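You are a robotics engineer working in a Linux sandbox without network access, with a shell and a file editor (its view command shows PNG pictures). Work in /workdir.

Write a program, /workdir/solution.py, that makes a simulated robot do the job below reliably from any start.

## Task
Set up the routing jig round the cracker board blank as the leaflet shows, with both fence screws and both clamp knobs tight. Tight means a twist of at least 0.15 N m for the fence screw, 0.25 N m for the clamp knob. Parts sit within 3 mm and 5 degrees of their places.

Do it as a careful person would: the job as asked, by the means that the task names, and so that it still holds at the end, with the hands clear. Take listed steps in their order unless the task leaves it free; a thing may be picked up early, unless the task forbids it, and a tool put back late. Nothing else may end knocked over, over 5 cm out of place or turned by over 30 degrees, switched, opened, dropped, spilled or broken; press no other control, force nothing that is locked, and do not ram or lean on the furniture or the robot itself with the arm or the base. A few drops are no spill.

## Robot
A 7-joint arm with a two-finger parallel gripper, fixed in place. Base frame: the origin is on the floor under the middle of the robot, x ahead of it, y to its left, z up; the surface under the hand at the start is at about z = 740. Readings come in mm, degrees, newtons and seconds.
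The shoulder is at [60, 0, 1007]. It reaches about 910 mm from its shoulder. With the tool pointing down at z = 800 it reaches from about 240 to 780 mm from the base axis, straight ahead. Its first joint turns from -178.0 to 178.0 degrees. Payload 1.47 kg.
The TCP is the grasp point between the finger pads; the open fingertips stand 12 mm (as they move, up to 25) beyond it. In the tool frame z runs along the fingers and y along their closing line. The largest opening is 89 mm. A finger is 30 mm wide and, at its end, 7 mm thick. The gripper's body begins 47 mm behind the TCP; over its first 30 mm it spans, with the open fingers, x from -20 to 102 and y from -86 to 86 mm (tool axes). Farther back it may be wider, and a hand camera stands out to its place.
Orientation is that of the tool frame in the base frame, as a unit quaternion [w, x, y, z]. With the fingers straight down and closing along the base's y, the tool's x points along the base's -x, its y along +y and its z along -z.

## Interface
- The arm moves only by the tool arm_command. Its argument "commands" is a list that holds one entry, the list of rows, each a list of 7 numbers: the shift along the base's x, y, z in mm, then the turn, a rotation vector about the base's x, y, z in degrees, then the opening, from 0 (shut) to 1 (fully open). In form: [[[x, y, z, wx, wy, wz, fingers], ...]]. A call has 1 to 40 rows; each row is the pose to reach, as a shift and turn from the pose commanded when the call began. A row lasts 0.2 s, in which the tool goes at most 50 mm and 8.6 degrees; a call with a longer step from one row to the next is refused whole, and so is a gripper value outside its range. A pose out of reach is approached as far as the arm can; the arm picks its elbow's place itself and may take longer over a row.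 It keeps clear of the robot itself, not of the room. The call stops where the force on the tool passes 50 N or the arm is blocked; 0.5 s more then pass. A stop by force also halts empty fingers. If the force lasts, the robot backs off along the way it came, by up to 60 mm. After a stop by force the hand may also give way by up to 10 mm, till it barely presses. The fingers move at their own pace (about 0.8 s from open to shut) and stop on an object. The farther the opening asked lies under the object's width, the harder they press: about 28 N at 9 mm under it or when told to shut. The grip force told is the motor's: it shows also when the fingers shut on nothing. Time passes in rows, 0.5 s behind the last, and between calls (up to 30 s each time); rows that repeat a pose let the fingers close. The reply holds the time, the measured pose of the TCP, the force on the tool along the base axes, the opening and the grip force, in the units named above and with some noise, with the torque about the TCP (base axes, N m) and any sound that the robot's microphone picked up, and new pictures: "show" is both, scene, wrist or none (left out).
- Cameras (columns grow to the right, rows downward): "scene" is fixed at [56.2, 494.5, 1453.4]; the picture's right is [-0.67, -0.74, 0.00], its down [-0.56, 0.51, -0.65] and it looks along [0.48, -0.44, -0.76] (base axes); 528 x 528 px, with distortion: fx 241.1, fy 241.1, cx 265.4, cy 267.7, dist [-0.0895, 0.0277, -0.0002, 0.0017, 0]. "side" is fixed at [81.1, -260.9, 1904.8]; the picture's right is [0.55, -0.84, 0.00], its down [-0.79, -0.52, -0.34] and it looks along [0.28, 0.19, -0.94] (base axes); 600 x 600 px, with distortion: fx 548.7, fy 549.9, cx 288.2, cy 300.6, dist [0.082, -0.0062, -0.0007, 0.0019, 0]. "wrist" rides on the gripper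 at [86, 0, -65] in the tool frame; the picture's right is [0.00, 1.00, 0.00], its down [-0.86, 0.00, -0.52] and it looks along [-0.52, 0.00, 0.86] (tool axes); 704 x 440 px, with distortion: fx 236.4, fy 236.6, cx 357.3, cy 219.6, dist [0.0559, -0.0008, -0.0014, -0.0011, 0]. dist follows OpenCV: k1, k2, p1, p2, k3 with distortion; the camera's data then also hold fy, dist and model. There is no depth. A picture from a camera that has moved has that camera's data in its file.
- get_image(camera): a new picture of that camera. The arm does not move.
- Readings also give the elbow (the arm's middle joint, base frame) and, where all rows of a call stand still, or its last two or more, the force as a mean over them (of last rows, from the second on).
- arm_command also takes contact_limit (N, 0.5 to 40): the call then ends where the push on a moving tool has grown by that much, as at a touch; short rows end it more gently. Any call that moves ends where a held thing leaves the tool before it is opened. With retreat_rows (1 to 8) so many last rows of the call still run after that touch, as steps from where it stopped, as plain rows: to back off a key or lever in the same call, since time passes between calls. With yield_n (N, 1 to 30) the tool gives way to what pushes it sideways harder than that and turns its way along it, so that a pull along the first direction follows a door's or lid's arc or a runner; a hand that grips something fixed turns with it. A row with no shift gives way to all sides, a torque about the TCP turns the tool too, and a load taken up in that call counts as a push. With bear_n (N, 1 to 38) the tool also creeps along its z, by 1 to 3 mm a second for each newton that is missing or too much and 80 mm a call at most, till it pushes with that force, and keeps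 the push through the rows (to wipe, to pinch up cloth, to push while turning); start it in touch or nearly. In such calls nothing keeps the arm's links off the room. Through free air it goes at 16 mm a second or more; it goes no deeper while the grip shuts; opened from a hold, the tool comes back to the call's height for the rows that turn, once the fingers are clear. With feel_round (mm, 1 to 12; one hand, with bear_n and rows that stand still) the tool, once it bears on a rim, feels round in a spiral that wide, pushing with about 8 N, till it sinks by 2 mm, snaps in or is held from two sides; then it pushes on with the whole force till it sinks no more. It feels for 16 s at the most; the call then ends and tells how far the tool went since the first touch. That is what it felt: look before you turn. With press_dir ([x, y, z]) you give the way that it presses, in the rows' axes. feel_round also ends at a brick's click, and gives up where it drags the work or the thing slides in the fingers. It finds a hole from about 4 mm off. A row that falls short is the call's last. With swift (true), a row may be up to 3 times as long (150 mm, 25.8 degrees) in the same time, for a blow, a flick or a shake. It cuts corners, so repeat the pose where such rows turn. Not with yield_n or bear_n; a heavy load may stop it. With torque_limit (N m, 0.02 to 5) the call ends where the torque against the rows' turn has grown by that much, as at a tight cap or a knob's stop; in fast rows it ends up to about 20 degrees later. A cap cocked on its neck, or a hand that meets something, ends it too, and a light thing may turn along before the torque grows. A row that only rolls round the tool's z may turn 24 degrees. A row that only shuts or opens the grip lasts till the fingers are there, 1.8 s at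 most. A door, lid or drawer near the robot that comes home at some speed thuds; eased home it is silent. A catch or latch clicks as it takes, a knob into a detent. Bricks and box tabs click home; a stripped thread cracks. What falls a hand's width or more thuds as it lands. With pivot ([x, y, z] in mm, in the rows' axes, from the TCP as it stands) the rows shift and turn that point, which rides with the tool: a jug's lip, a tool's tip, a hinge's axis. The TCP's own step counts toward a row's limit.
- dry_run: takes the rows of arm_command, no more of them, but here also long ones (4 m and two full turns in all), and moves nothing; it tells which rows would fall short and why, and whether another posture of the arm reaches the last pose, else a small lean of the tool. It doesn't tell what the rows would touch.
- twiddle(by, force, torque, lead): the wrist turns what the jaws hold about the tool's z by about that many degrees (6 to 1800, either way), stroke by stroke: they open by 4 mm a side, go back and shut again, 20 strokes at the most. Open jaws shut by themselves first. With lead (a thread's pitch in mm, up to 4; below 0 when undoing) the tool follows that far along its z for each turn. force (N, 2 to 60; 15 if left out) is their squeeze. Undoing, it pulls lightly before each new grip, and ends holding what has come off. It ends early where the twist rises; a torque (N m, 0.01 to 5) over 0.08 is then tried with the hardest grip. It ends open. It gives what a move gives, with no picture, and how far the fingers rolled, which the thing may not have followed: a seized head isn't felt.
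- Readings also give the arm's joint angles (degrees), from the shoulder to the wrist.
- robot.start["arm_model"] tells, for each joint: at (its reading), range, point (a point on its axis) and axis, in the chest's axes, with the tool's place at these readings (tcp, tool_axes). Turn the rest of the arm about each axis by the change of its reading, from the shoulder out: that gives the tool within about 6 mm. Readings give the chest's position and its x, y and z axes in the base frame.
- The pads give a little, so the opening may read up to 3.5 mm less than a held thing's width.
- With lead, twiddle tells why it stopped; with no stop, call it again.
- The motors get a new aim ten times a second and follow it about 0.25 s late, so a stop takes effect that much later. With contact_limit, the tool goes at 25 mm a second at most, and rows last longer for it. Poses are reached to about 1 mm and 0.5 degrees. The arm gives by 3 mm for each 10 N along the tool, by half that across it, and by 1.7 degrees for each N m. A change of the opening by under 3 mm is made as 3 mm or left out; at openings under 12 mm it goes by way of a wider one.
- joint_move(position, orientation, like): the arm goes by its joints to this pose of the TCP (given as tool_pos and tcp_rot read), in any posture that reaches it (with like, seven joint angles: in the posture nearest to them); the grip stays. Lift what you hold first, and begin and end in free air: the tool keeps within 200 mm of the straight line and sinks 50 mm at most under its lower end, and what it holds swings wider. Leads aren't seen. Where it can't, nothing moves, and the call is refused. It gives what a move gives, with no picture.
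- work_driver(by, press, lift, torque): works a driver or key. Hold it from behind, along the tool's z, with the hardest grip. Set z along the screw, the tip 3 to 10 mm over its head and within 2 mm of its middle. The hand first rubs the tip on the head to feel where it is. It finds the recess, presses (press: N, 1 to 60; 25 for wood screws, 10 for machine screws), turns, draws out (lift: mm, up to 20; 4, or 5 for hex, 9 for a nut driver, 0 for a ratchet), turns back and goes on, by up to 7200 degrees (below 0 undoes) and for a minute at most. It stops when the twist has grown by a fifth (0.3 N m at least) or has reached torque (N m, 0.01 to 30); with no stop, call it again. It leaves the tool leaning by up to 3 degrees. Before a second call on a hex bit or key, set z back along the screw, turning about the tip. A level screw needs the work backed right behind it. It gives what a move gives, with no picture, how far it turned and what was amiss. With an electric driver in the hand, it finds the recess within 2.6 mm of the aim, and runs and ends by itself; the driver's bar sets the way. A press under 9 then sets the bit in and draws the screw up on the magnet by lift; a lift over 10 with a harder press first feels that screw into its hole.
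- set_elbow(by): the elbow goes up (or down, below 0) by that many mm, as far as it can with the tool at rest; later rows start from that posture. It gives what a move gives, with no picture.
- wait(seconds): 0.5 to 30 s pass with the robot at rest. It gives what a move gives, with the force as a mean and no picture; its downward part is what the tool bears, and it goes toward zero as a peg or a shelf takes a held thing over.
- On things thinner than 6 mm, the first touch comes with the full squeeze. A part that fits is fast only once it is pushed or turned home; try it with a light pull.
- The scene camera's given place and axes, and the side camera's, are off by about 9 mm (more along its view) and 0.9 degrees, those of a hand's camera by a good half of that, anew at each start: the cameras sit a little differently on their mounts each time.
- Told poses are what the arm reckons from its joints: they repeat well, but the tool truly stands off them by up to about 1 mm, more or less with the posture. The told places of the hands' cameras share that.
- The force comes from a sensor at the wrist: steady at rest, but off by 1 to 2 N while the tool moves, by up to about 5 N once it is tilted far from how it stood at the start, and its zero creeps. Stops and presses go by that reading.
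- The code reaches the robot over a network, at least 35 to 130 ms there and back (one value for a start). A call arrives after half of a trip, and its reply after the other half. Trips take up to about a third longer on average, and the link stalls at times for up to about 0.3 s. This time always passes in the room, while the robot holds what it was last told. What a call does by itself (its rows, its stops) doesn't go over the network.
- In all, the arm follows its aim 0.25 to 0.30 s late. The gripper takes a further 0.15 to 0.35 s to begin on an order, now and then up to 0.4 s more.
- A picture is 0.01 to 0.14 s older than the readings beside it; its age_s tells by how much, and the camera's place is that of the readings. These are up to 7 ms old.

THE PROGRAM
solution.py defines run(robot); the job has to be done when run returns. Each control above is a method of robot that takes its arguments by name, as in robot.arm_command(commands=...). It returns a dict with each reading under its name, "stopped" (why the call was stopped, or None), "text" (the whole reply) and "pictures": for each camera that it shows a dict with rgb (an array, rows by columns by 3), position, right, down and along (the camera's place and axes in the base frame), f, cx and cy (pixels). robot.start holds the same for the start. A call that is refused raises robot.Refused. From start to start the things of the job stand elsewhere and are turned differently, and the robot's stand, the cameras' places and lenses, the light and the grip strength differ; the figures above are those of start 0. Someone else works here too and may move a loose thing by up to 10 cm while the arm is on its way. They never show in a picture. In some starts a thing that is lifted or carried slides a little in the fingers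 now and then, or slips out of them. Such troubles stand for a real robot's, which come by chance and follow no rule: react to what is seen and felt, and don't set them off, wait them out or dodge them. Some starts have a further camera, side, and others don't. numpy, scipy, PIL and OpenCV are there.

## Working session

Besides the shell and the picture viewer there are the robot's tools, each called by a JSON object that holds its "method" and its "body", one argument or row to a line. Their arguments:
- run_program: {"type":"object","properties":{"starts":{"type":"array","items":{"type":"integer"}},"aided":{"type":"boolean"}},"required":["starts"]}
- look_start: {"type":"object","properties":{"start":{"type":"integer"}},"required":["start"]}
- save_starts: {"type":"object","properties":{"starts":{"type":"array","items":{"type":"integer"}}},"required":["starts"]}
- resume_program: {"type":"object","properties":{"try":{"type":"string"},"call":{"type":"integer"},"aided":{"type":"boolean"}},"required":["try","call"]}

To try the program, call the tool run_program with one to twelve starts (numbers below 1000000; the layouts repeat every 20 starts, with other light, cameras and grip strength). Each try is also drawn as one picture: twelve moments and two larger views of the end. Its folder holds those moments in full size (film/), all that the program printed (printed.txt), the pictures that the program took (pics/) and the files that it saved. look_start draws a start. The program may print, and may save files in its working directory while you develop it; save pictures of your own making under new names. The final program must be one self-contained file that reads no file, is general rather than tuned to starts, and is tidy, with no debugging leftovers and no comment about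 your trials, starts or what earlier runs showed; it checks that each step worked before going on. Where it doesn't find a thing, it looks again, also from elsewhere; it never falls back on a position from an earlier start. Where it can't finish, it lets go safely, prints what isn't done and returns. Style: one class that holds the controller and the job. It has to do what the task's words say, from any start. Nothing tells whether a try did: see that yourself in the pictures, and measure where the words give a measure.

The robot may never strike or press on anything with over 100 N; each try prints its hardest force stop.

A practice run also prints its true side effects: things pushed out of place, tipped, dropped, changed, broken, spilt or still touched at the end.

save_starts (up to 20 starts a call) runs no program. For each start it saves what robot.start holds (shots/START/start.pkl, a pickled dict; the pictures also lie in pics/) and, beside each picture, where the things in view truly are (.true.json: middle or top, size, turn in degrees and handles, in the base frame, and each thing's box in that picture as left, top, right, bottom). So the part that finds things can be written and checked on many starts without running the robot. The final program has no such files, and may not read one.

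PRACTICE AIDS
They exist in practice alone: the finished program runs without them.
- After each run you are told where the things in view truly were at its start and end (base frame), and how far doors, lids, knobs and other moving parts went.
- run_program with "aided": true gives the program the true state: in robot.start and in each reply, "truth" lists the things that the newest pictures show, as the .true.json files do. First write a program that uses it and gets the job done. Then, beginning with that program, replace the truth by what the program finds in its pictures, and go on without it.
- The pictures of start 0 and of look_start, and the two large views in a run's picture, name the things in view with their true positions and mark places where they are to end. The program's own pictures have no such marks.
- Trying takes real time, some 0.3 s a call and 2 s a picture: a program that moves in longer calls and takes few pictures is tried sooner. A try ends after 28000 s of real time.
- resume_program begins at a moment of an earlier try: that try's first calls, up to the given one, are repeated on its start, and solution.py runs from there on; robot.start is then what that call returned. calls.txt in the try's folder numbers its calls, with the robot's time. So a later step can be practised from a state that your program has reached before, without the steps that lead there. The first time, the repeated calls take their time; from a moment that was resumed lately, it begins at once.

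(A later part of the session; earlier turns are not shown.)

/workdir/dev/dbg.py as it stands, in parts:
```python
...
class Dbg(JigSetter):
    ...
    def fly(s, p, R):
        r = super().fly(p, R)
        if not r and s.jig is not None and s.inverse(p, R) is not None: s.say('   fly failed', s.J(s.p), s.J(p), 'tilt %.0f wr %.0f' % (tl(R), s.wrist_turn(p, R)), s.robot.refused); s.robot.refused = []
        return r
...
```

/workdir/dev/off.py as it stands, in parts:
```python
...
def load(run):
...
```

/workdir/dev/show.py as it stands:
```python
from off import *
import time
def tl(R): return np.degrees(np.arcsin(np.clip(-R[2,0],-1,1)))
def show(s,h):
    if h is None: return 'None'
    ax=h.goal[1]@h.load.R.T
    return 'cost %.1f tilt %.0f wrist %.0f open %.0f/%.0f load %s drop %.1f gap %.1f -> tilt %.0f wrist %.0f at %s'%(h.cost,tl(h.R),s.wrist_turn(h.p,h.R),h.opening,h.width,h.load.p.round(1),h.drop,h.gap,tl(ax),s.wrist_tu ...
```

```bash
cd /workdir; cat > dev/ev.sh <<'E'
#!/bin/sh
# ev.sh RUN_startS [width] : event log with runs of "fly failed" collapsed
awk -v W=${2:-220} '/fly failed/{n++; if(n==1) print substr($0,1,W); next} {if(n>1) print "    ... " n " fly failures"; n=0; print substr($0,1,W)}' /workdir/runs/$1/ev.txt
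E
chmod +x dev/ev.sh; for s in 102 103 104 106 108 109 110 111 113 119; do echo "$s $(tail -1 runs/023_start$s/ev.txt | cut -c1-250) flyfail=$(grep -c 'fly failed' runs/023_start$s/ev.txt)"; done; dev/ev.sh 023_start109 | sed -n 8,32p; dev/ev.sh 023_start110 | tail -32
```

```text
102 #228 600s END 1330s real fe 3 sc> sc> sc> sc 3 flyfail=1137
103 #1372 2331s END 3533s real fe 3 sc> sc 3 T sc> sc 3 T D D ke 5 pe 3 pe 3 pe 3 bl 3 te 3 po 3 po> po 3 ba 3 ba 3 kn 3 T kn 3 T T flyfail=4
104 #714 1733s END 2636s real fe 3 sc> sc 3 T sc> sc 3 T D D ke 3 moved notaken noplan pe 3 noplan pe 3 noplan noplan noplan noplan noplan noplan noplan noplan noplan noplan noplan noplan flyfail=0
106 #1253 2177s END 3323s real fe 3 sc 3 T sc 3 T D D ke 3 moved notaken pe> pe 3 pe 3 pe 3 bl 3 te 4 po 3 po 3 ba 3 ba 4 kn 3 T kn 4 T flyfail=1
108 #350 808s END 1322s real fe 3 noplan sc> sc 3 T noplan noplan ba> noplan noplan noplan noplan noplan noplan noplan noplan noplan noplan flyfail=0
109 #279 640s END 1147s real fe 3 sc 3 T sc> sc 3 flyfail=1075
110 #928 1591s END 3042s real fe NOTIN LOST sc 3 T T sc 5 T D D ke 3 flyfail=2
111 #744 1334s END 1876s real fe 4 sc> sc 3 T sc 3 T D D ke 4 pe> pe LOST pe> LOST pe> pe LOST pe> pe> notaken notaken notaken pe> notaken flyfail=1
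113 #1430 2482s END 3685s real fe 3 sc> sc 3 T sc> sc 3 T D D ke 3 pe 3 pe 3 pe 3 moved notaken bl 3 te 3 noplan po 3 po 4 ba 3 ba 3 kn 3 T T kn 3 T flyfail=3
119 #484 1092s END 1711s real fe 3 noplan sc 13 T noplan noplan noplan noplan noplan noplan noplan noplan noplan noplan noplan noplan flyfail=1
#86 174s == screw [45. 57. 16.] 348s real
#93 184s  inspect 2 screw 0.76 [463.7  70.8  -5.4] t83 y-166.2 err [-0.6 -0.1  0.7] t83
#93 184s   take cost 15.4 tilt -59 wr -81 open 24/13 load [-4.7 -0.  33.1] drop 5.8 gap 1.0 -> tilt 24 wr -6 [45. 57. 16.]
#106 211s   gripped 12.7 off [-0.4  0.7 -2. ] F [-1.1 -0.6  2.9]
#125 240s   insert True [-0.2 0.7 16.1][-0 -0 0] [-0.2 0.7 16.1][-0 -0 0] [-0.6 0.7 5 ][-0 -0 1]
#132 254s  seen_at 1 screw 0.46 [44.4 55.9 15.5] t4 y-89.5 err [-1.7 -0.4 -0.5] t0 miss [-0.6 -1.1 -0.5]
#193 359s   spin True -0.01 [-240 w12.7>12.7 T-0.01] 0.00 [-300 w12.7>12.7 T-0.03] 0.00 [-300 w12.7>12.7 T0.00] 0.00 [-301 w12.7>12.7 T-0.01] -0.01 [-300 w12.7>12.3 T0.12] -0.01 [-301 w12.3>12.3 T0.16]
#199 371s  seen_at 2 screw 0.50 [44.7 56.8 11. ] t2 y-89.2 err [-0.9  0.1  0. ] t0 miss [-0.3 -0.2 -0. ]
#199 371s == screw [-45.  57.  16.] 585s real
#207 385s  inspect 3 screw 0.85 [511.6 -16.6  -5.4] t83 y-22.8 err [-0.4  0.1  0.7] t83
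#207 385s   take cost 13.0 tilt -0 wr -123 open 46/35 load [-0.  -0.  19.8] drop 0.0 gap 1.1 -> tilt 0 wr -119 [  0. -55.   6.]
#221 429s   gripped 34.4 off [ 0.2  0.9 -1.4] F [-0.4  0.   2.5]
#236 459s  inspect 4 screw 0.69 [  0.9 -55.7   5.6] t83 y92.1 err [-0.3 -0.5  0.7] t83
#236 459s   take cost 17.2 tilt 20 wr -28 open 24/13 load [-7.6  0.  28.6] drop 10.2 gap 1.3 -> tilt -63 wr 33 [-45.  57.  16.]
#247 477s   gripped 12.7 off [ 0.4  0.2 -1.5] F [0.6 0.3 3. ]
#270 508s   insert True [0  0.4 16 ][0 0 -0] [0  0.4 16 ][0 -0 -0] [-0.5 -0  9.5][0 0 0]
#273 514s    fly failed [-30.7  40.6  89.3] [-36.3  58.4 102.5] tilt -0 wr 91 []
    ... 48 fly failures
#273 514s  seen_at 3 screw 0.00 [-45.  57.  16.] t0 y135.0 err [-64.2  63.6   5.1] t0 miss [0. 0. 0.]
#274 525s    fly failed [-30.7  40.6  89.3] [-36.8  58.4 101.8] tilt -0 wr 91 []
    ... 48 fly failures
#274 525s  inspect 5 NONE for screw 0.42 [-45.5  57.   15.3] t0 y135.0 err [-64.6  64.    4.4] t0
#275 535s    fly failed [-30.8  40.5  89.3] [-36.8  58.4 101.8] tilt -0 wr 91 []
    ... 48 fly failures
#275 535s  inspect 5 NONE for screw 0.42 [-45.5  57.   15.3] t0 y135.0 err [-64.6  64.    4.4] t0
#227 420s  seen_at 1 screw 0.50 [44.6 56.4  7.5] t3 y10.2 err [ 0.2  1.1 -3.9] t0 miss [-0.4 -0.6 -3.5]
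#288 529s   spin True -0.02 [-297 w12.8>12.8 T0.08] -0.04 [-301 w12.8>12.8 T0.06] 0.00 [-300 w12.8>12.8 T0.06] 0.04 [-301 w12.8>12.8 T-0.05] 0.00 [-299 w12.8>12.8 T0.11] 0.03 [-300 w12.8>12.8 T0.07]
#293 540s  seen_at 2 screw 0.58 [43.3 56.6  8.2] t1 y11.3 err [ 0.5  2.3 -3.2] t0 miss [-1.7 -0.4 -2.8]
#293 540s == screw [-45.  57.  16.] 1229s real
#300 554s  inspect 5 screw 0.69 [ 515.5 -161.9    6. ] t0 y8.0 err [-0.7  0.  -0.4] t0
#300 554s   take cost 2.9 tilt -0 wr 2 open 29/13 load [ 0.  -0.  32.7] drop 0.0 gap 20.0 -> tilt 0 wr 6 [-45.  57.  16.]
#314 586s   gripped 12.8 off [0.3 0.7 0.1] F [ 0.7  0.2 -0.1]
#348 637s   insert True [0.1 -0.8 17.9][1 -0 0] [0.8 -0.1 18.1][-0 0 0] [0.6 -0.6 16.7][0 0 0] [0.6 -0.6 16.7][0 0 0] [1.4 -0.8 -1.3][1 -0 -2]
#355 649s  seen_at 3 screw 0.51 [-44.7  56.7  16.2] t0 y76.9 err [ 0.4  0.4 -0.1] t0 miss [ 0.3 -0.3  0.2]
#407 748s    STOP stopped in row 2: the held thing left the tool; the commanded pose is now the measured one [ 0.1 -0.1  0.4]
#412 758s   spin True 0.00 [-293 w12.8>12.8 T0.06] 0.00 [-300 w12.8>12.8 T0.06] 0.08 [-301 w12.8>13.2 T0.05] 0.02 [-299 w13.2>13.2 T0.05] -0.01 [-299 w13.2>13.2 T0.10] 0.00 [-300 w13.2>12.8 T0.09]
#417 768s  seen_at 4 screw 0.60 [-46.4  58.4   8.2] t3 y75.5 err [ 2.2  2.  -3.2] t0 miss [-1.4  1.4 -2.8]
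#424 783s  inspect 6 key 0.61 [476.1  33.4  73. ] t2 y0.1 err [-0.4 -0.4 35.7] t0
#424 783s   take cost 1.9 tilt -10 wr -37 open 36/20 load [ 0.  -0.  10.7] drop 0.0 gap 20.0 -> tilt -10 wr -37 [476.  33.  76.]
#438 807s   gripped 20.0 off [ 0.7  0.4 -0.1] F [ 0.4  0.  -0.1]
#439 810s   drive (45, 57, 11) arc 25 tilt -10
#539 1032s    STOP stopped in row 29: the torque grew by the amount asked; the commanded pose is now the measured one [2.7 0.  0. ]
#611 1122s    STOP stopped in row 22: the torque grew by the amount asked; the commanded pose is now the measured one [ 0.9  0.  -0.6]
#663 1176s   drive True 0.00 [-0.1 -0.3 -1.1]>[0.9 0.7 -0.8]-72 0.01 [-0.2 1.8 -4.9]>[0.5 2. -4.7]-72 0.01 [-0.9 -0.1 -4.9]>[-1.8 0.4 -4.7]-72 0.00 [1.9 -1.5 3.2]>[0.2 0. -4. ]-72 [0.2 0. -4. ]>[2.2 -4.4 -4.7]-120 0.02 [
#663 1176s   drive (-45, 57, 11) arc 25 tilt -10
#673 1208s    STOP stopped in row 26: the torque grew by the amount asked; the commanded pose is now the measured one [ 1.1  0.  -0.4]
#744 1296s    STOP stopped in row 24: the torque grew by the amount asked; the commanded pose is now the measured one [ 1.4 -0.1 -0.3]
#780 1333s   drive True 0.03 [-0.  3.4 -7.3]>[-0.1  2.7 -22.6]-72 [-0.1  2.7 -22.6]>[-2.  9.1 -27.9]-95! -0.01 0.01 0.02 0.03 0.05 0.06 0.09 0.08 0.10 0.13 0.16 0.15 0.15 0.16 0.16 0.18 0.15 0.17 0.17 0.18 0.17 0.17 0.17
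#802 1369s   insert True [0.3 -0.5 37 ][-0 -0 -0] [0.3 -0.6 37 ][-0 -0 0] [0.6 -0.3 0.4][2 1 1]
#811 1387s   scan 8 [476.7  33.1  76.3] (160, 160) key:
#811 1387s  inspect 7 NONE for key 0.36 [476.7  33.1  76.3] t1 y-0.0 err [ 14.3 -72.   38.9] t180
#828 1417s   scan 9 [-0. 30.  0.] (600, 270) fence: blank:0.72 template:0.61 key: bar:0.76,0.75 knob:0.79,0.76 post:0.58,0.54 peg:0.80,0.70,0.51 screw: socket:0.82,0.77,0.75,0.69,0.68,0.64,0.56
#857 1483s    fly failed [ -3.4 -49.3 275.8] [   5.5 -177.1  154.7] tilt -20 wr 62 ['it found no way there; nothing moved', 'it found no way there; nothing moved', 'it found no way there; nothing moved', 'it found no way
#877 1517s   scan 10 [-0. 30.  0.] (600, 270) key:
#907 1557s    fly failed [ -1.5 -49.  275. ] [   5.5 -177.1  154.7] tilt -20 wr 62 ['it found no way there; nothing moved', 'it found no way there; nothing moved', 'it found no way there; nothing moved', 'it found no way
#927 1586s   scan 11 [-0. 30.  0.] (600, 270) key:
#928 1591s END 3042s real fe NOTIN LOST sc 3 T T sc 5 T D D ke 3
```

```bash
cd /workdir; ls runs/023_start110 runs/023_start110/film; grep -n "drive" runs/023_start110/ev.txt | cut -c1-1500; grep -n "drive True" runs/023_start1{03,04,06,11,13}/ev.txt | cut -c1-900
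```

```text
runs/023_start110:
calls.txt
ev.txt
film
film.png
log.pkl
pics
printed.txt
solution.py

runs/023_start110/film:
00_0s.png
01_37s.png
02_113s.png
03_160s.png
04_259s.png
05_358s.png
06_554s.png
07_761s.png
08_942s.png
09_1103s.png
10_1358s.png
11_1592s.png
33:#439 810s   drive (45, 57, 11) arc 25 tilt -10
36:#663 1176s   drive True 0.00 [-0.1 -0.3 -1.1]>[0.9 0.7 -0.8]-72 0.01 [-0.2 1.8 -4.9]>[0.5 2. -4.7]-72 0.01 [-0.9 -0.1 -4.9]>[-1.8 0.4 -4.7]-72 0.00 [1.9 -1.5 3.2]>[0.2 0. -4. ]-72 [0.2 0. -4. ]>[2.2 -4.4 -4.7]-120 0.02 [0.7 -1.1 -4.8]>[0.2 0.3 -4.7]-72 0.02 [-1.2 1.5 -4.8]>[-0.7 2.4 -4.9]-72 0.02 [-1. -1.1 -4.9]>[-0.4 0. -4.8]-72 0.00 [1.  0. -5.1]>[1.1 0.7 -4.9]-72 0.00 [2.6 1.9 -5.1]>[3.1 0.3 -5. ]-72 0.01 [-2.6 0.9 -5.2]>[-2.4 2. -5.2]-73 0.00 [2.1 -2.8 -5.1]>[2.3 -0.8 -5.4]-72 0.00 [0.  2.7 -5.2]>[-0.5 4.3 -8.1]-72 [-0.5 4.3 -8.1]>[-1.  8.7 -24.6]-105! 0.04 0.05 0.05 0.08 0.10 0.10 0.10 0.10 0.12 0.11 0.11 0.11 0.11 0.10 0.10 0.10 0.11 0.09 0.11 0.11 0.11 0.10 0.10 0.10 0.11 0.11 0.10 0.09 0.11 0.12 -0.09 [-0.8  1.7 -21.7]>[-1.2  2.9 -27.7]-72 [-1.2  2.9 -27.7]>[-0.1  8.3 -28.1]-81! -0.01 -0.01 0.02 0.01 0.05 0.04 0.04 0.06 0.08 0.08 0.08 0.08 0.08 0.11 0.11 0.12 0.11 0.12 0.12 0.15 0.15 0.17 0.16 0.16 0.18
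37:#663 1176s   drive (-45, 57, 11) arc 25 tilt -10
40:#780 1333s   drive True 0.03 [-0.  3.4 -7.3]>[-0.1  2.7 -22.6]-72 [-0.1  2.7 -22.6]>[-2.  9.1 -27.9]-95! -0.01 0.01 0.02 0.03 0.05 0.06 0.09 0.08 0.10 0.13 0.16 0.15 0.15 0.16 0.16 0.18 0.15 0.17 0.17 0.18 0.17 0.17 0.17 0.19 0.17 0.17 0.17 0.14 0.14 0.16 -0.15 [0.  1.8 -21.7]>[-1.  2.6 -28.8]-72 [-1.  2.6 -28.8]>[-0.2  6.5 -29.2]-89! -0.02 -0.01 -0.01 0.02 0.02 0.02 0.02 0.04 0.04 0.05 0.07 0.07 0.07 0.10 0.10 0.12 0.12
runs/023_start103/ev.txt:35:#414 774s   drive True 0.00 [0.1 -0.2 0. ]>[-0.3 1.2 -4.9]-55! -0.01 -0.03 0.24 0.23 0.30 0.25 0.28
runs/023_start103/ev.txt:38:#496 924s   drive True -0.01 [-0.2 0.4 1.8]>[-0.7 1.2 2.2]-73 -0.01 [0.6 -1.3 1.8]>[1.4 -1.3 2.3]-73 -0.03 [0.8 0.7 2. ]>[0.3 0.5 2.2]-73 -0.02 [-2.  0.6 2.1]>[-2.2 1.2 2.1]-72 -0.04 [2.3 -0.1 2.1]>[1.8 0.8 2.4]-73 -0.02 [-0.6 1.  2. ]>[-1.4 1.7 2.2]-73 -0.02 [-1.3 -1.3 2. ]>[-2.8 -0.6 1.1]-72 -0.04 [-0.5 2.7 2. ]>[-0.6 3.1 2.1]-73 -0.03 [-0.6 -2.1 0.9]>[-1.6 -2.6 -2.6]-33! -0.04 0.12 0.22 0.25 0.24
runs/023_start104/ev.txt:39:#439 852s   drive True 0.00 [1.4 0.1 -4.6]>[1.4 0.1 -4.6]-3! 0.00 0.05 0.38 0.36
runs/023_start104/ev.txt:42:#455 878s   drive True 0.00 [0.2 -0.2 -0. ]>[1.6 -0.2 -3.6]-37! 0.08 0.57 0.56
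runs/023_start106/ev.txt:30:#381 683s   drive True 0.00 [-0.1 0.1 -0.3]>[-1.1 0.3 -4.2]-72 [-1.1 0.3 -4.2]>[-1.1 0.4 -4.5]-8! 0.00 0.01 0.18 0.19 0.23 0.22 0.26 0.24 0.25 0.29
runs/023_start106/ev.txt:33:#394 709s   drive True 0.00 [-0.7 0.2 -1. ]>[-0.9 0.6 -4.2]-64! 0.00 0.43 0.42
runs/023_start111/ev.txt:33:#394 694s   drive True -0.01 [-0.4 0.2 1.7]>[-0.  0.4 -1.3]-53! 0.00 0.30 0.30
runs/023_start111/ev.txt:36:#410 719s   drive True -0.02 [0.2 0.1 2.4]>[-0.3 0.4 -1.5]-29! 0.00 0.35 0.33
runs/023_start113/ev.txt:35:#411 773s   drive True 0.03 [0.1 0.3 -0.5]>[-0.1 0.2 -4.1]-11! 0.05 0.06 0.24 0.29 0.27 0.29
runs/023_start113/ev.txt:38:#427 800s   drive True 0.04 [-0.4 0.5 -0.6]>[0.2 0.4 -4.8]-46! 0.06 0.32 0.32
```

View /workdir/runs/023_start110/film.png

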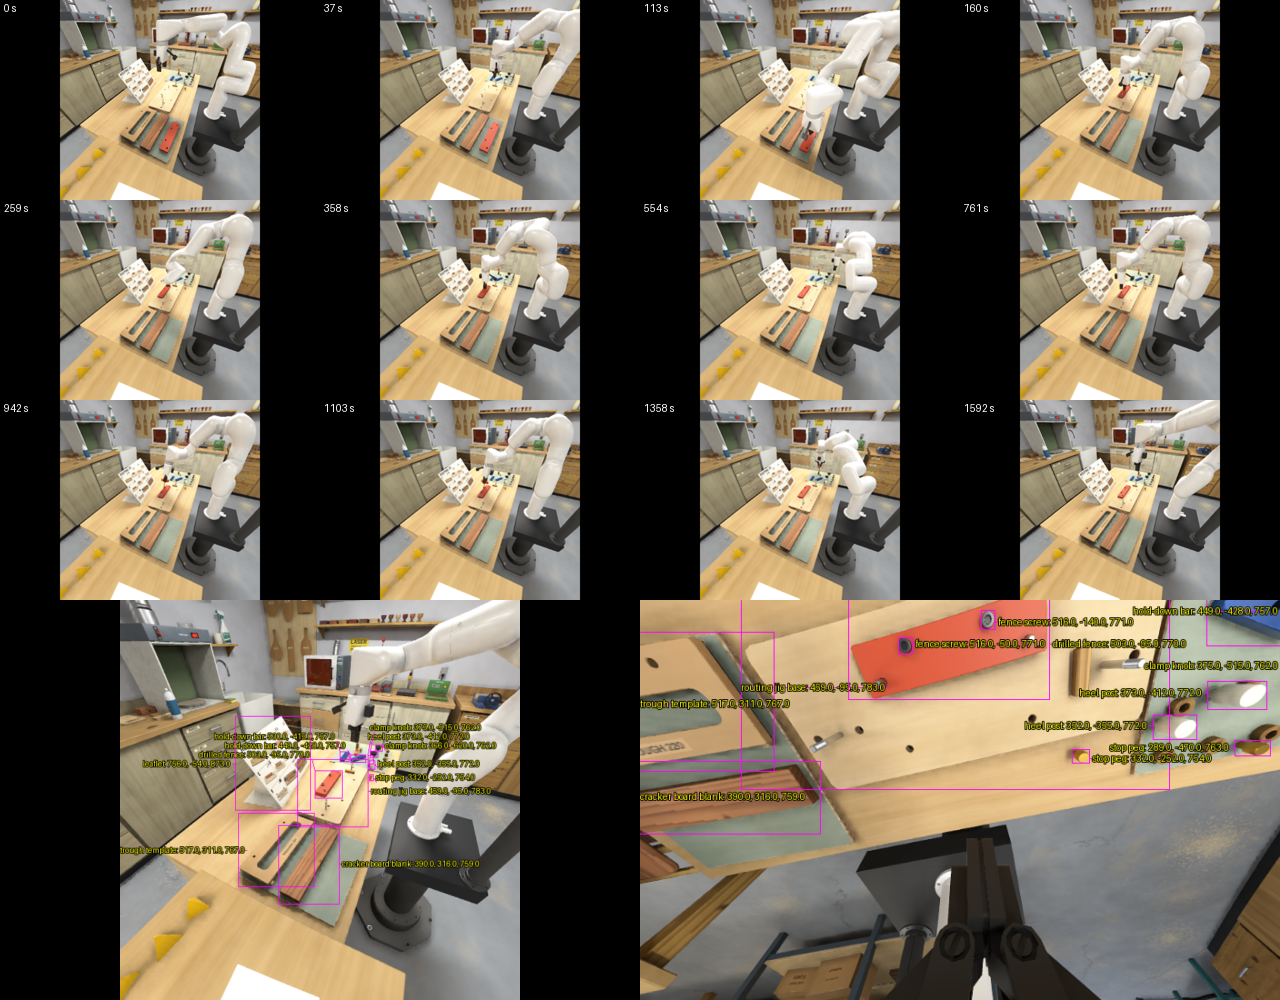

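```bash
cd /workdir; grep -h "inspect.* key" runs/023_start*/ev.txt | cut -c1-120; dev/ev.sh 023_start110 200 | head -24
```

```text
#375 711s  inspect 6 key 0.60 [479.3  40.8  70.9] t2 y-1.0 err [-0.3 -0.8 34.6] t0
#537 986s  inspect 7 key 0.56 [477.2  39.8  71.7] t3 y-0.8 err [-1.5 -0.  35.4] t2
#406 792s  inspect 10 key 0.53 [482.8  40.   72.2] t2 y2.7 err [-0.6 -0.  34.8] t0
#487 929s  inspect 11 key 0.67 [483.2  39.5  72.1] t2 y2.6 err [ 0.3 -0.6 34.8] t0
#334 607s  inspect 4 key 0.46 [474.8  35.1  71.8] t0 y-0.2 err [-0.5 -0.7 34.3] t0
#419 756s  inspect 5 key 0.51 [474.5  35.3  71.2] t0 y-0.3 err [-0.3 -1.3 33.8] t0
#424 783s  inspect 6 key 0.61 [476.1  33.4  73. ] t2 y0.1 err [-0.4 -0.4 35.7] t0
#811 1387s  inspect 7 NONE for key 0.36 [476.7  33.1  76.3] t1 y-0.0 err [ 14.3 -72.   38.9] t180
#362 637s  inspect 5 key 0.48 [475.3  34.4  72.2] t1 y-0.3 err [ 0.   0.1 34.3] t0
#440 770s  inspect 6 key 0.55 [472.5  36.1  72.2] t4 y-0.4 err [ 0.7  1.9 34.3] t3
#373 711s  inspect 6 key 0.60 [475.1  34.6  72.1] t1 y-0.0 err [-0.  -0.  34.7] t0
#459 852s  inspect 7 key 0.60 [474.3  35.2  72.2] t0 y-0.1 err [-0.3 -0.  34.8] t0
#37 63s   scan 0 [-0. 10.  0.] (600, 250) fence:0.81 blank:0.73 template:0.59 key:0.45 bar:0.76,0.68 knob:0.75,0.74 post:0.48,0.48 peg:0.74,0.60,0.39 screw:0.66,0.48 socket:0.73,0.73,0.71,0.68,0.66,0.
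#37 63s == fence [ 0.  43.5 10. ] 238s real
#44 107s  inspect 1 fence 0.80 [-416.  -167.6   -1. ] t0 y-2.3 err [ 0.9  1.5 -0.4] t0
#44 107s   take cost 3.4 tilt -0 wr 34 open 68/52 load [ 0.   0.  13.9] drop 0.0 gap 1.7 -> tilt 0 wr 102 [ 0. 44. 10.]
#58 131s   gripped 52.0 off [ 0.   1.  -0.2] F [-0.4 -0.2  6. ]
#71 151s    STOP stopped in row 2: the held thing left the tool; the commanded pose is now the measured one [ 0.2 -0.1 -0.2]
#90 179s   insert False [-0.2 -0.1 30.1][0 -0 2] [-0.3 -0.1 30.1][0 0 2] [0.1 0 21.9][-0 -1 4] [0.5 -0.5 21.8][-0 0 5] [0.4 -0.3 21.7][-0 -0 4] [0.7 -1.4 21.8][0 0 2]
#90 179s   LOST fence [ 1.2 42.  45.7]
#98 193s   scan 2 [ 0.7 42.1  0. ] (200, 200) fence:0.81
#105 204s  inspect 3 fence 0.90 [ 0.2 43.4 10. ] t0 y-0.1 err [ 0.2  0.5 -0.4] t0
#105 204s == screw [45. 57. 16.] 400s real
#112 218s  inspect 4 screw 0.79 [ 477.1 -134.1   -5.4] t83 y24.7 err [-0.9 -0.5  0.2] t83
#112 218s   take cost 21.4 tilt 20 wr 47 open 20/13 load [-7.6  0.  28.6] drop 10.2 gap 1.3 -> tilt -63 wr -50 [45. 57. 16.]
#130 251s   gripped 12.8 off [0.1 0.6 1.6] F [ 0.4 -0.1 -0.2]
#154 286s   insert True [0.4 -0.7 16 ][0 0 0] [0.4 -0.7 16 ][0 -0 0] [0.4 -0.7 10.7][0 -0 3]
#161 301s  seen_at 0 screw 0.62 [43.8 56.  16.2] t5 y11.4 err [-0.1  1.9 -0.2] t0 miss [-1.2 -1.   0.2]
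#222 410s   spin True -0.02 [-298 w12.8>12.8 T0.06] 0.03 [-300 w13.2>13.2 T0.07] -0.08 [-300 w13.2>13.2 T0.05] -0.05 [-300 w13.2>12.8 T0.04] 0.08 [-299 w12.8>12.8 T0.11] -0.01 [-300 w12.8>13.2 T0.09]
#227 420s  seen_at 1 screw 0.50 [44.6 56.4  7.5] t3 y10.2 err [ 0.2  1.1 -3.9] t0 miss [-0.4 -0.6 -3.5]
#288 529s   spin True -0.02 [-297 w12.8>12.8 T0.08] -0.04 [-301 w12.8>12.8 T0.06] 0.00 [-300 w12.8>12.8 T0.06] 0.04 [-301 w12.8>12.8 T-0.05] 0.00 [-299 w12.8>12.8 T0.11] 0.03 [-300 w12.8>12.8 T0.07]
#293 540s  seen_at 2 screw 0.58 [43.3 56.6  8.2] t1 y11.3 err [ 0.5  2.3 -3.2] t0 miss [-1.7 -0.4 -2.8]
#293 540s == screw [-45.  57.  16.] 1229s real
#300 554s  inspect 5 screw 0.69 [ 515.5 -161.9    6. ] t0 y8.0 err [-0.7  0.  -0.4] t0
#300 554s   take cost 2.9 tilt -0 wr 2 open 29/13 load [ 0.  -0.  32.7] drop 0.0 gap 20.0 -> tilt 0 wr 6 [-45.  57.  16.]
#314 586s   gripped 12.8 off [0.3 0.7 0.1] F [ 0.7  0.2 -0.1]
```

```bash
cd /workdir/dev; cat > o25.py <<'E'
from show import *
s,V,D=load('023_start110')
n,m,sp,k,st=D['scans'][7]
print(n,[ (o['name'],o['centre'],o['tilt'],o.get('size')) for j in n for o in D['log'][j]['truth'] if 'key' in o['name']])
n0=D['scans'][6][0]
print([ (o['name'],o['centre'],o['tilt'],o.get('size')) for j in n0 for o in D['log'][j]['truth'] if 'key' in o['name']])
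im=np.vstack([np.hstack([V[j].rgb[:400,100:600] for j in n]),np.hstack([V[j].rgb[:400,100:600] for j in n0])])
cv2.imwrite('/tmp/a.png',im[...,::-1])
E
python o25.py
```

```text
[50, 51, 52] [('orange tee hex key', [480.0, -499.0, 797.0], 180, [76.0, 20.0, 96.0]), ('orange tee hex key', [480.0, -499.0, 797.0], 180, [76.0, 20.0, 96.0])]
[('orange tee hex key', [495.0, -570.0, 797.0], 0, [76.0, 20.0, 96.0]), ('orange tee hex key', [495.0, -570.0, 797.0], 0, [76.0, 20.0, 96.0]), ('orange tee hex key', [495.0, -570.0, 797.0], 0, [76.0, 20.0, 96.0])]
```

View /tmp/a.png

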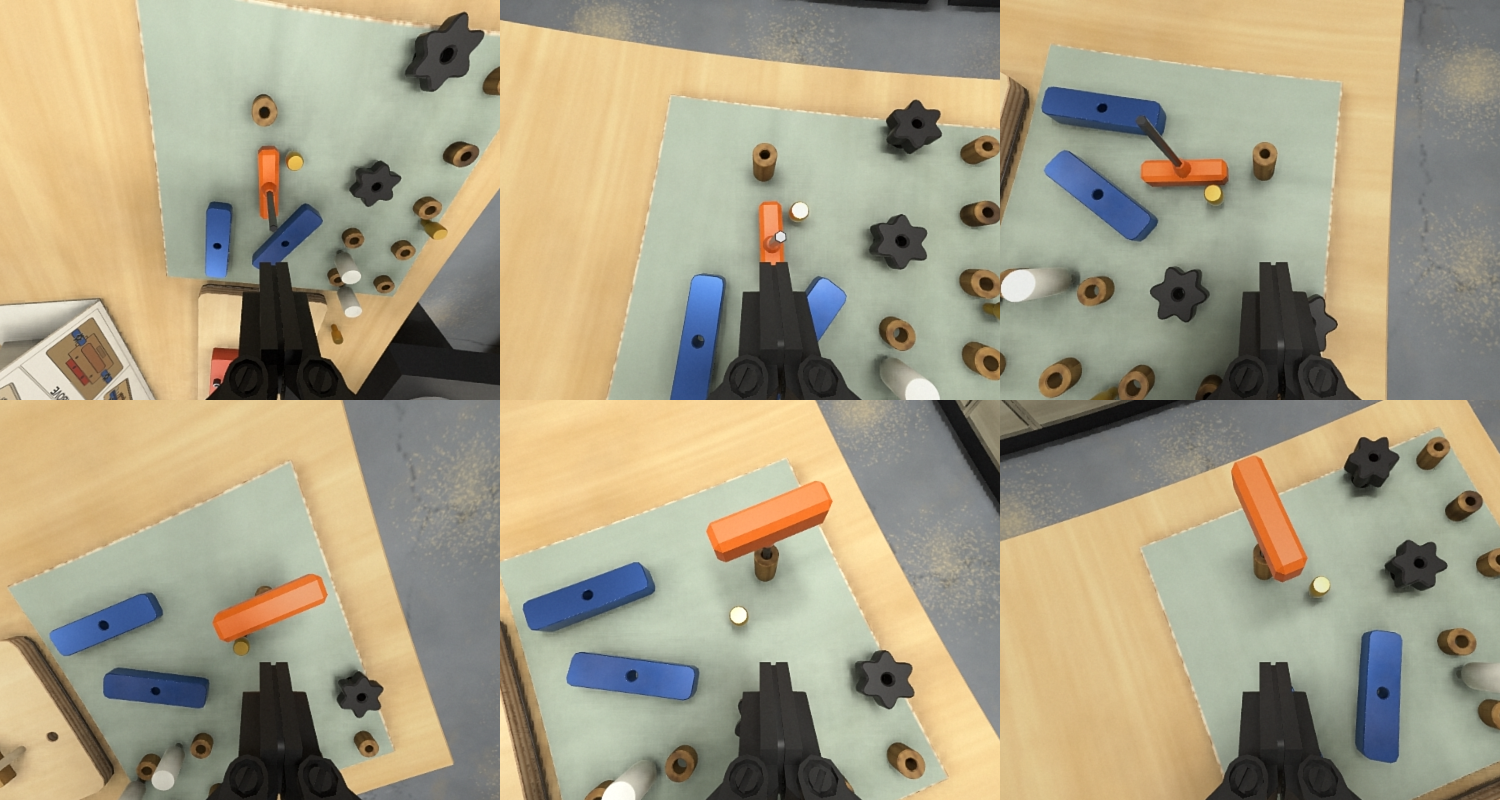

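```bash
cd /workdir; dev/ev.sh 023_start113 260 | tail -24; echo; dev/ev.sh 023_start111 170 | tail -50
```

```text
#1140 1968s   spin True 0.03 [-0 w42.8>41.2 T0.09!] 0.32 0.49 0.52
#1145 1977s  seen_at 16 knob 0.68 [-176.2  -15.    61. ] t4 y124.0 err [-0.9  0.3 -0.4] t0 miss [-0.2 -0.  -0. ]
#1145 1977s == knob [176. -15.  68.] 2851s real
#1153 1992s  inspect 26 knob 0.69 [526.3 -58.5   2. ] t0 y41.2 err [-0.7 -0.1 -0.4] t0
#1153 1992s   take cost 0.7 tilt -0 wr -30 open 55/39 load [-0.   0.  22.4] drop 0.0 gap 11.5 -> tilt -0 wr -25 [176. -15.  68.]
#1167 2013s   gripped 38.8 off [-0.5  0.1  0.2] F [ 0.2  0.1 -1.2]
#1185 2039s   insert True [0.4 -0.4 6.2][0 -0 -0] [0.3 -0.5 6.2][0 -0 -0] [0.2 0 0.5][-0 -0 0]
#1192 2052s  seen_at 17 knob 0.70 [176.2 -15.2  67.4] t0 y74.8 err [ 0.2 -0.  -1. ] t0 miss [ 0.2 -0.2 -0.6]
#1269 2204s    STOP stopped in row 14: the torque grew by the amount asked; the commanded pose is now the measured one [ 1.3  1.4 -0.7]
#1293 2230s   spin True 0.04 [-244 w38.8>38.8 T0.07] 0.04 [-301 w38.8>38.8 T0.08] 0.03 [-300 w38.8>38.8 T0.08] 0.05 [-301 w38.8>38.8 T0.05] 0.05 [-300 w38.8>38.8 T0.07] 0.04 [-301 w38.8>38.8 T0.08] 0.04 [-300 w38.8>38.8 T0.09] 0.04 [-123 w38.8>38.8 T-0.15!] -0
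#1298 2238s  seen_at 18 knob 0.22 [175.6 -12.9  54.7] t10 y73.5 err [ 1.4  2.1 -6.7] t0 miss [-0.4  2.1 -6.3]
#1298 2238s == knob [176. -15.  68.] 3407s real
#1305 2248s   scan 28 [176. -15.  68.] (160, 160) knob:
#1305 2248s  inspect 27 NONE for knob 0.00 [176. -15.  68.] t0 y74.8 err [0.3 0.3 6.6] t0
#1322 2278s   scan 29 [-0. 30.  0.] (600, 270) fence: blank: template: key:0.42 bar: knob:0.36 post: peg: screw: socket:0.89,0.81,0.81,0.80,0.79,0.72,0.67
#1329 2302s   scan 31 [-245.1 -213.9   55.7] (160, 160) knob:
#1329 2302s  inspect 30 NONE for knob 0.31 [-245.1 -213.9   55.7] t117 y-84.8 err [-190.2  -91.7   -5.7] t0
#1372 2365s   scan 32 [-0. 30.  0.] (600, 270) knob:0.26
#1379 2390s   scan 34 [-107.7 -233.7   21. ] (160, 160) knob:
#1379 2390s  inspect 33 NONE for knob 0.22 [-107.7 -233.7   21. ] t115 y-75.1 err [-107.  -202.9  -40.4] t0
#1422 2450s   scan 35 [-0. 30.  0.] (600, 270) knob:0.27
#1429 2475s   scan 37 [-108.2 -235.5   17.9] (160, 160) knob:
#1429 2475s  inspect 36 NONE for knob 0.23 [-108.2 -235.5   17.9] t115 y-71.5 err [-108.6 -203.7  -43.5] t0
#1430 2482s END 3685s real fe 3 sc> sc 3 T sc> sc 3 T D D ke 3 pe 3 pe 3 pe 3 moved notaken bl 3 te 3 noplan po 3 po 4 ba 3 ba 3 kn 3 T T kn 3 T

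#447 786s  inspect 7 peg 0.74 [ 185.7 -172.9  -12.3] t90 y-116.2 err [ 0.3 -0.6 -1.2] t90
#447 786s   take cost 2.5 tilt -0 wr -76 open 32/16 load [-6.5  0.  22. ] drop 0.0 gap 4.7 -> tilt -0 wr 69 [-320. -135.   -3.]
#461 811s   gripped 15.9 off [-0.2  0.  -0.4] F [ 0.3 -0.3 -0.1]
#476 841s  inspect 8 peg 0.74 [-318.9 -134.    -3.3] t90 y120.2 err [-0.5  0.  -1.2] t90
#476 841s   take cost 22.0 tilt -55 wr -113 open 32/16 load [-4.3  0.  29.6] drop 7.5 gap 1.5 -> tilt 35 wr -133 [-148.  -15.    1.]
#494 866s   gripped 15.9 off [-0.6 -0.   1.1] F [-0.8  0.6 -0.8]
#496 872s    STOP stopped in row 10: the held thing left the tool; the commanded pose is now the measured one [ 0.5  0.2 -0.1]
#496 872s   carry FAILED [-253.1  -95.   114.4] [-129.4  -22.4   50.2] 0.0
#496 872s   LOST peg [-253.1  -95.   114.4]
#504 885s   scan 9 [-247.6  -94.2    0. ] (200, 200) peg:0.75,0.72,0.70
#511 896s  inspect 10 peg 0.78 [-264.7 -122.1   -9.2] t109 y-155.9 err [-0.5  0.9 -1.1] t106
#511 896s   take cost 3.4 tilt -0 wr 71 open 32/16 load [14.2 -0.  19.2] drop 0.0 gap 2.5 -> tilt 19 wr -57 [-400. -135.   -3.]
#525 923s   gripped 15.5 off [0.3 0.3 0.2] F [ 0.5 -0.3  0. ]
#527 928s    STOP stopped in row 13: the held thing left the tool; the commanded pose is now the measured one [0.3 0.3 0. ]
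#527 928s   carry FAILED [-353.3 -133.7   46.7] [-400.  -142.2   44.4] 0.0
#527 928s   LOST peg [-353.3 -133.7   46.7]
#535 944s   scan 11 [-358.9 -126.1    0. ] (200, 200) peg:0.72,0.70,0.68
#542 955s  inspect 12 peg 0.69 [-380.7 -127.8   -3.3] t90 y-142.3 err [-0.4 -0.1 -1.2] t90
#542 955s   take cost 1.1 tilt -0 wr -17 open 32/16 load [ 6.5  0.  22. ] drop 0.0 gap 4.7 -> tilt 0 wr -57 [-400. -135.   -3.]
#552 975s   gripped 15.9 off [-0.3  0.3 -0.6] F [ 0.3 -0.1  0.2]
#566 1000s  inspect 13 peg 0.74 [-400.  -141.4  -10.1] t0 y-1.8 err [-7.   0.1 -8. ] t90
#566 1000s   take cost 8.1 tilt -0 wr 61 open 32/16 load [-0.   0.  25.5] drop 0.0 gap 1.4 -> tilt -0 wr 68 [-148.  -15.    1.]
#584 1036s   gripped 15.9 off [-0.7 -0.   0.7] F [0.1 0.  0.1]
#585 1038s    STOP stopped in row 7: the held thing left the tool; the commanded pose is now the measured one [ 0.  -0.3 -0.2]
#585 1038s   LOST peg [-400.2 -142.    43.6]
#593 1050s   scan 14 [-400.  -141.8    0. ] (200, 200) peg:0.72,0.72,0.70
#600 1061s  inspect 15 peg 0.74 [-396.3 -139.    -3.3] t90 y114.0 err [-0.6  0.4 -1.2] t90
#600 1061s   take cost 4.8 tilt -0 wr -124 open 23/16 load [ 6.5  0.  22. ] drop 0.0 gap 4.7 -> tilt 0 wr -95 [-320.   65.   -3.]
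#614 1089s   gripped 15.9 off [ 0.2 -0.7  0.8] F [-0.1  0.  -0.2]
#627 1110s  inspect 16 peg 0.70 [-319.5   64.1   20.3] t90 y120.6 err [-0.4 -0.1 -1.6] t90
#627 1110s   take cost 1.5 tilt -0 wr 85 open 32/16 load [-6.5 -0.  22. ] drop 0.0 gap 20.0 -> tilt -0 wr 85 [-320.   65.   -3.]
#641 1137s   gripped 15.9 off [-0.3  0.2 -0.2] F [ 0.1  0.  -0.2]
#654 1156s  inspect 17 peg 0.70 [-319.3   64.4   20.3] t90 y-59.7 err [-0.1  0.8 -1.6] t90
#654 1156s   take cost 11.8 tilt -55 wr -97 open 32/16 load [13.7 -0.  23.6] drop 2.1 gap 6.9 -> tilt 35 wr -114 [-148.  -15.    1.]
#663 1174s   take FAILED
#670 1185s  inspect 18 peg 0.70 [-319.1   64.4   20.4] t90 y-59.5 err [-0.1  0.5 -1.5] t90
#670 1185s   take cost 17.1 tilt -55 wr -97 open 32/16 load [13.7 -0.  23.6] drop 2.1 gap 7.1 -> tilt 35 wr -112 [-148.  -15.    1.]
#679 1207s   take FAILED
#686 1219s  inspect 19 peg 0.73 [-319.2   64.5   20. ] t90 y-59.9 err [-0.   0.6 -1.9] t90
#686 1219s   take cost 20.4 tilt -55 wr -98 open 32/16 load [13.7  0.  23.6] drop 2.1 gap 6.7 -> tilt 35 wr -112 [-148.  -15.    1.]
#694 1240s   take FAILED
#701 1252s  inspect 20 peg 0.69 [-319.1   64.4   20.2] t90 y120.4 err [-0.1  0.6 -1.7] t90
#701 1252s   take cost 1.9 tilt -0 wr 85 open 32/16 load [-6.5 -0.  22. ] drop 0.0 gap 20.0 -> tilt 0 wr 109 [-400.   65.   -3.]
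#714 1277s   gripped 15.9 off [-0.1 -0.4 -0.6] F [-0.2 -0.3  0.8]
#727 1298s   scan 22 [-400.8   65.    20.1] (160, 160) peg:0.72,0.70,0.69
#727 1298s  inspect 21 NONE for peg 0.36 [-400.8   65.    20.1] t90 y150.1 err [ -7.6 -18.8  22.2] t90
#734 1312s  inspect 23 peg 0.69 [-419.7   72.    -3.3] t90 y102.9 err [-0.6  0.2 -1.2] t90
#734 1312s   take cost 1.9 tilt -0 wr 60 open 32/16 load [-6.5 -0.  22. ] drop 0.0 gap 4.7 -> tilt 0 wr 109 [-400.   65.   -3.]
#743 1332s   take FAILED
#744 1334s END 1876s real fe 4 sc> sc 3 T sc 3 T D D ke 4 pe> pe LOST pe> LOST pe> pe LOST pe> pe> notaken notaken notaken pe> notaken
```

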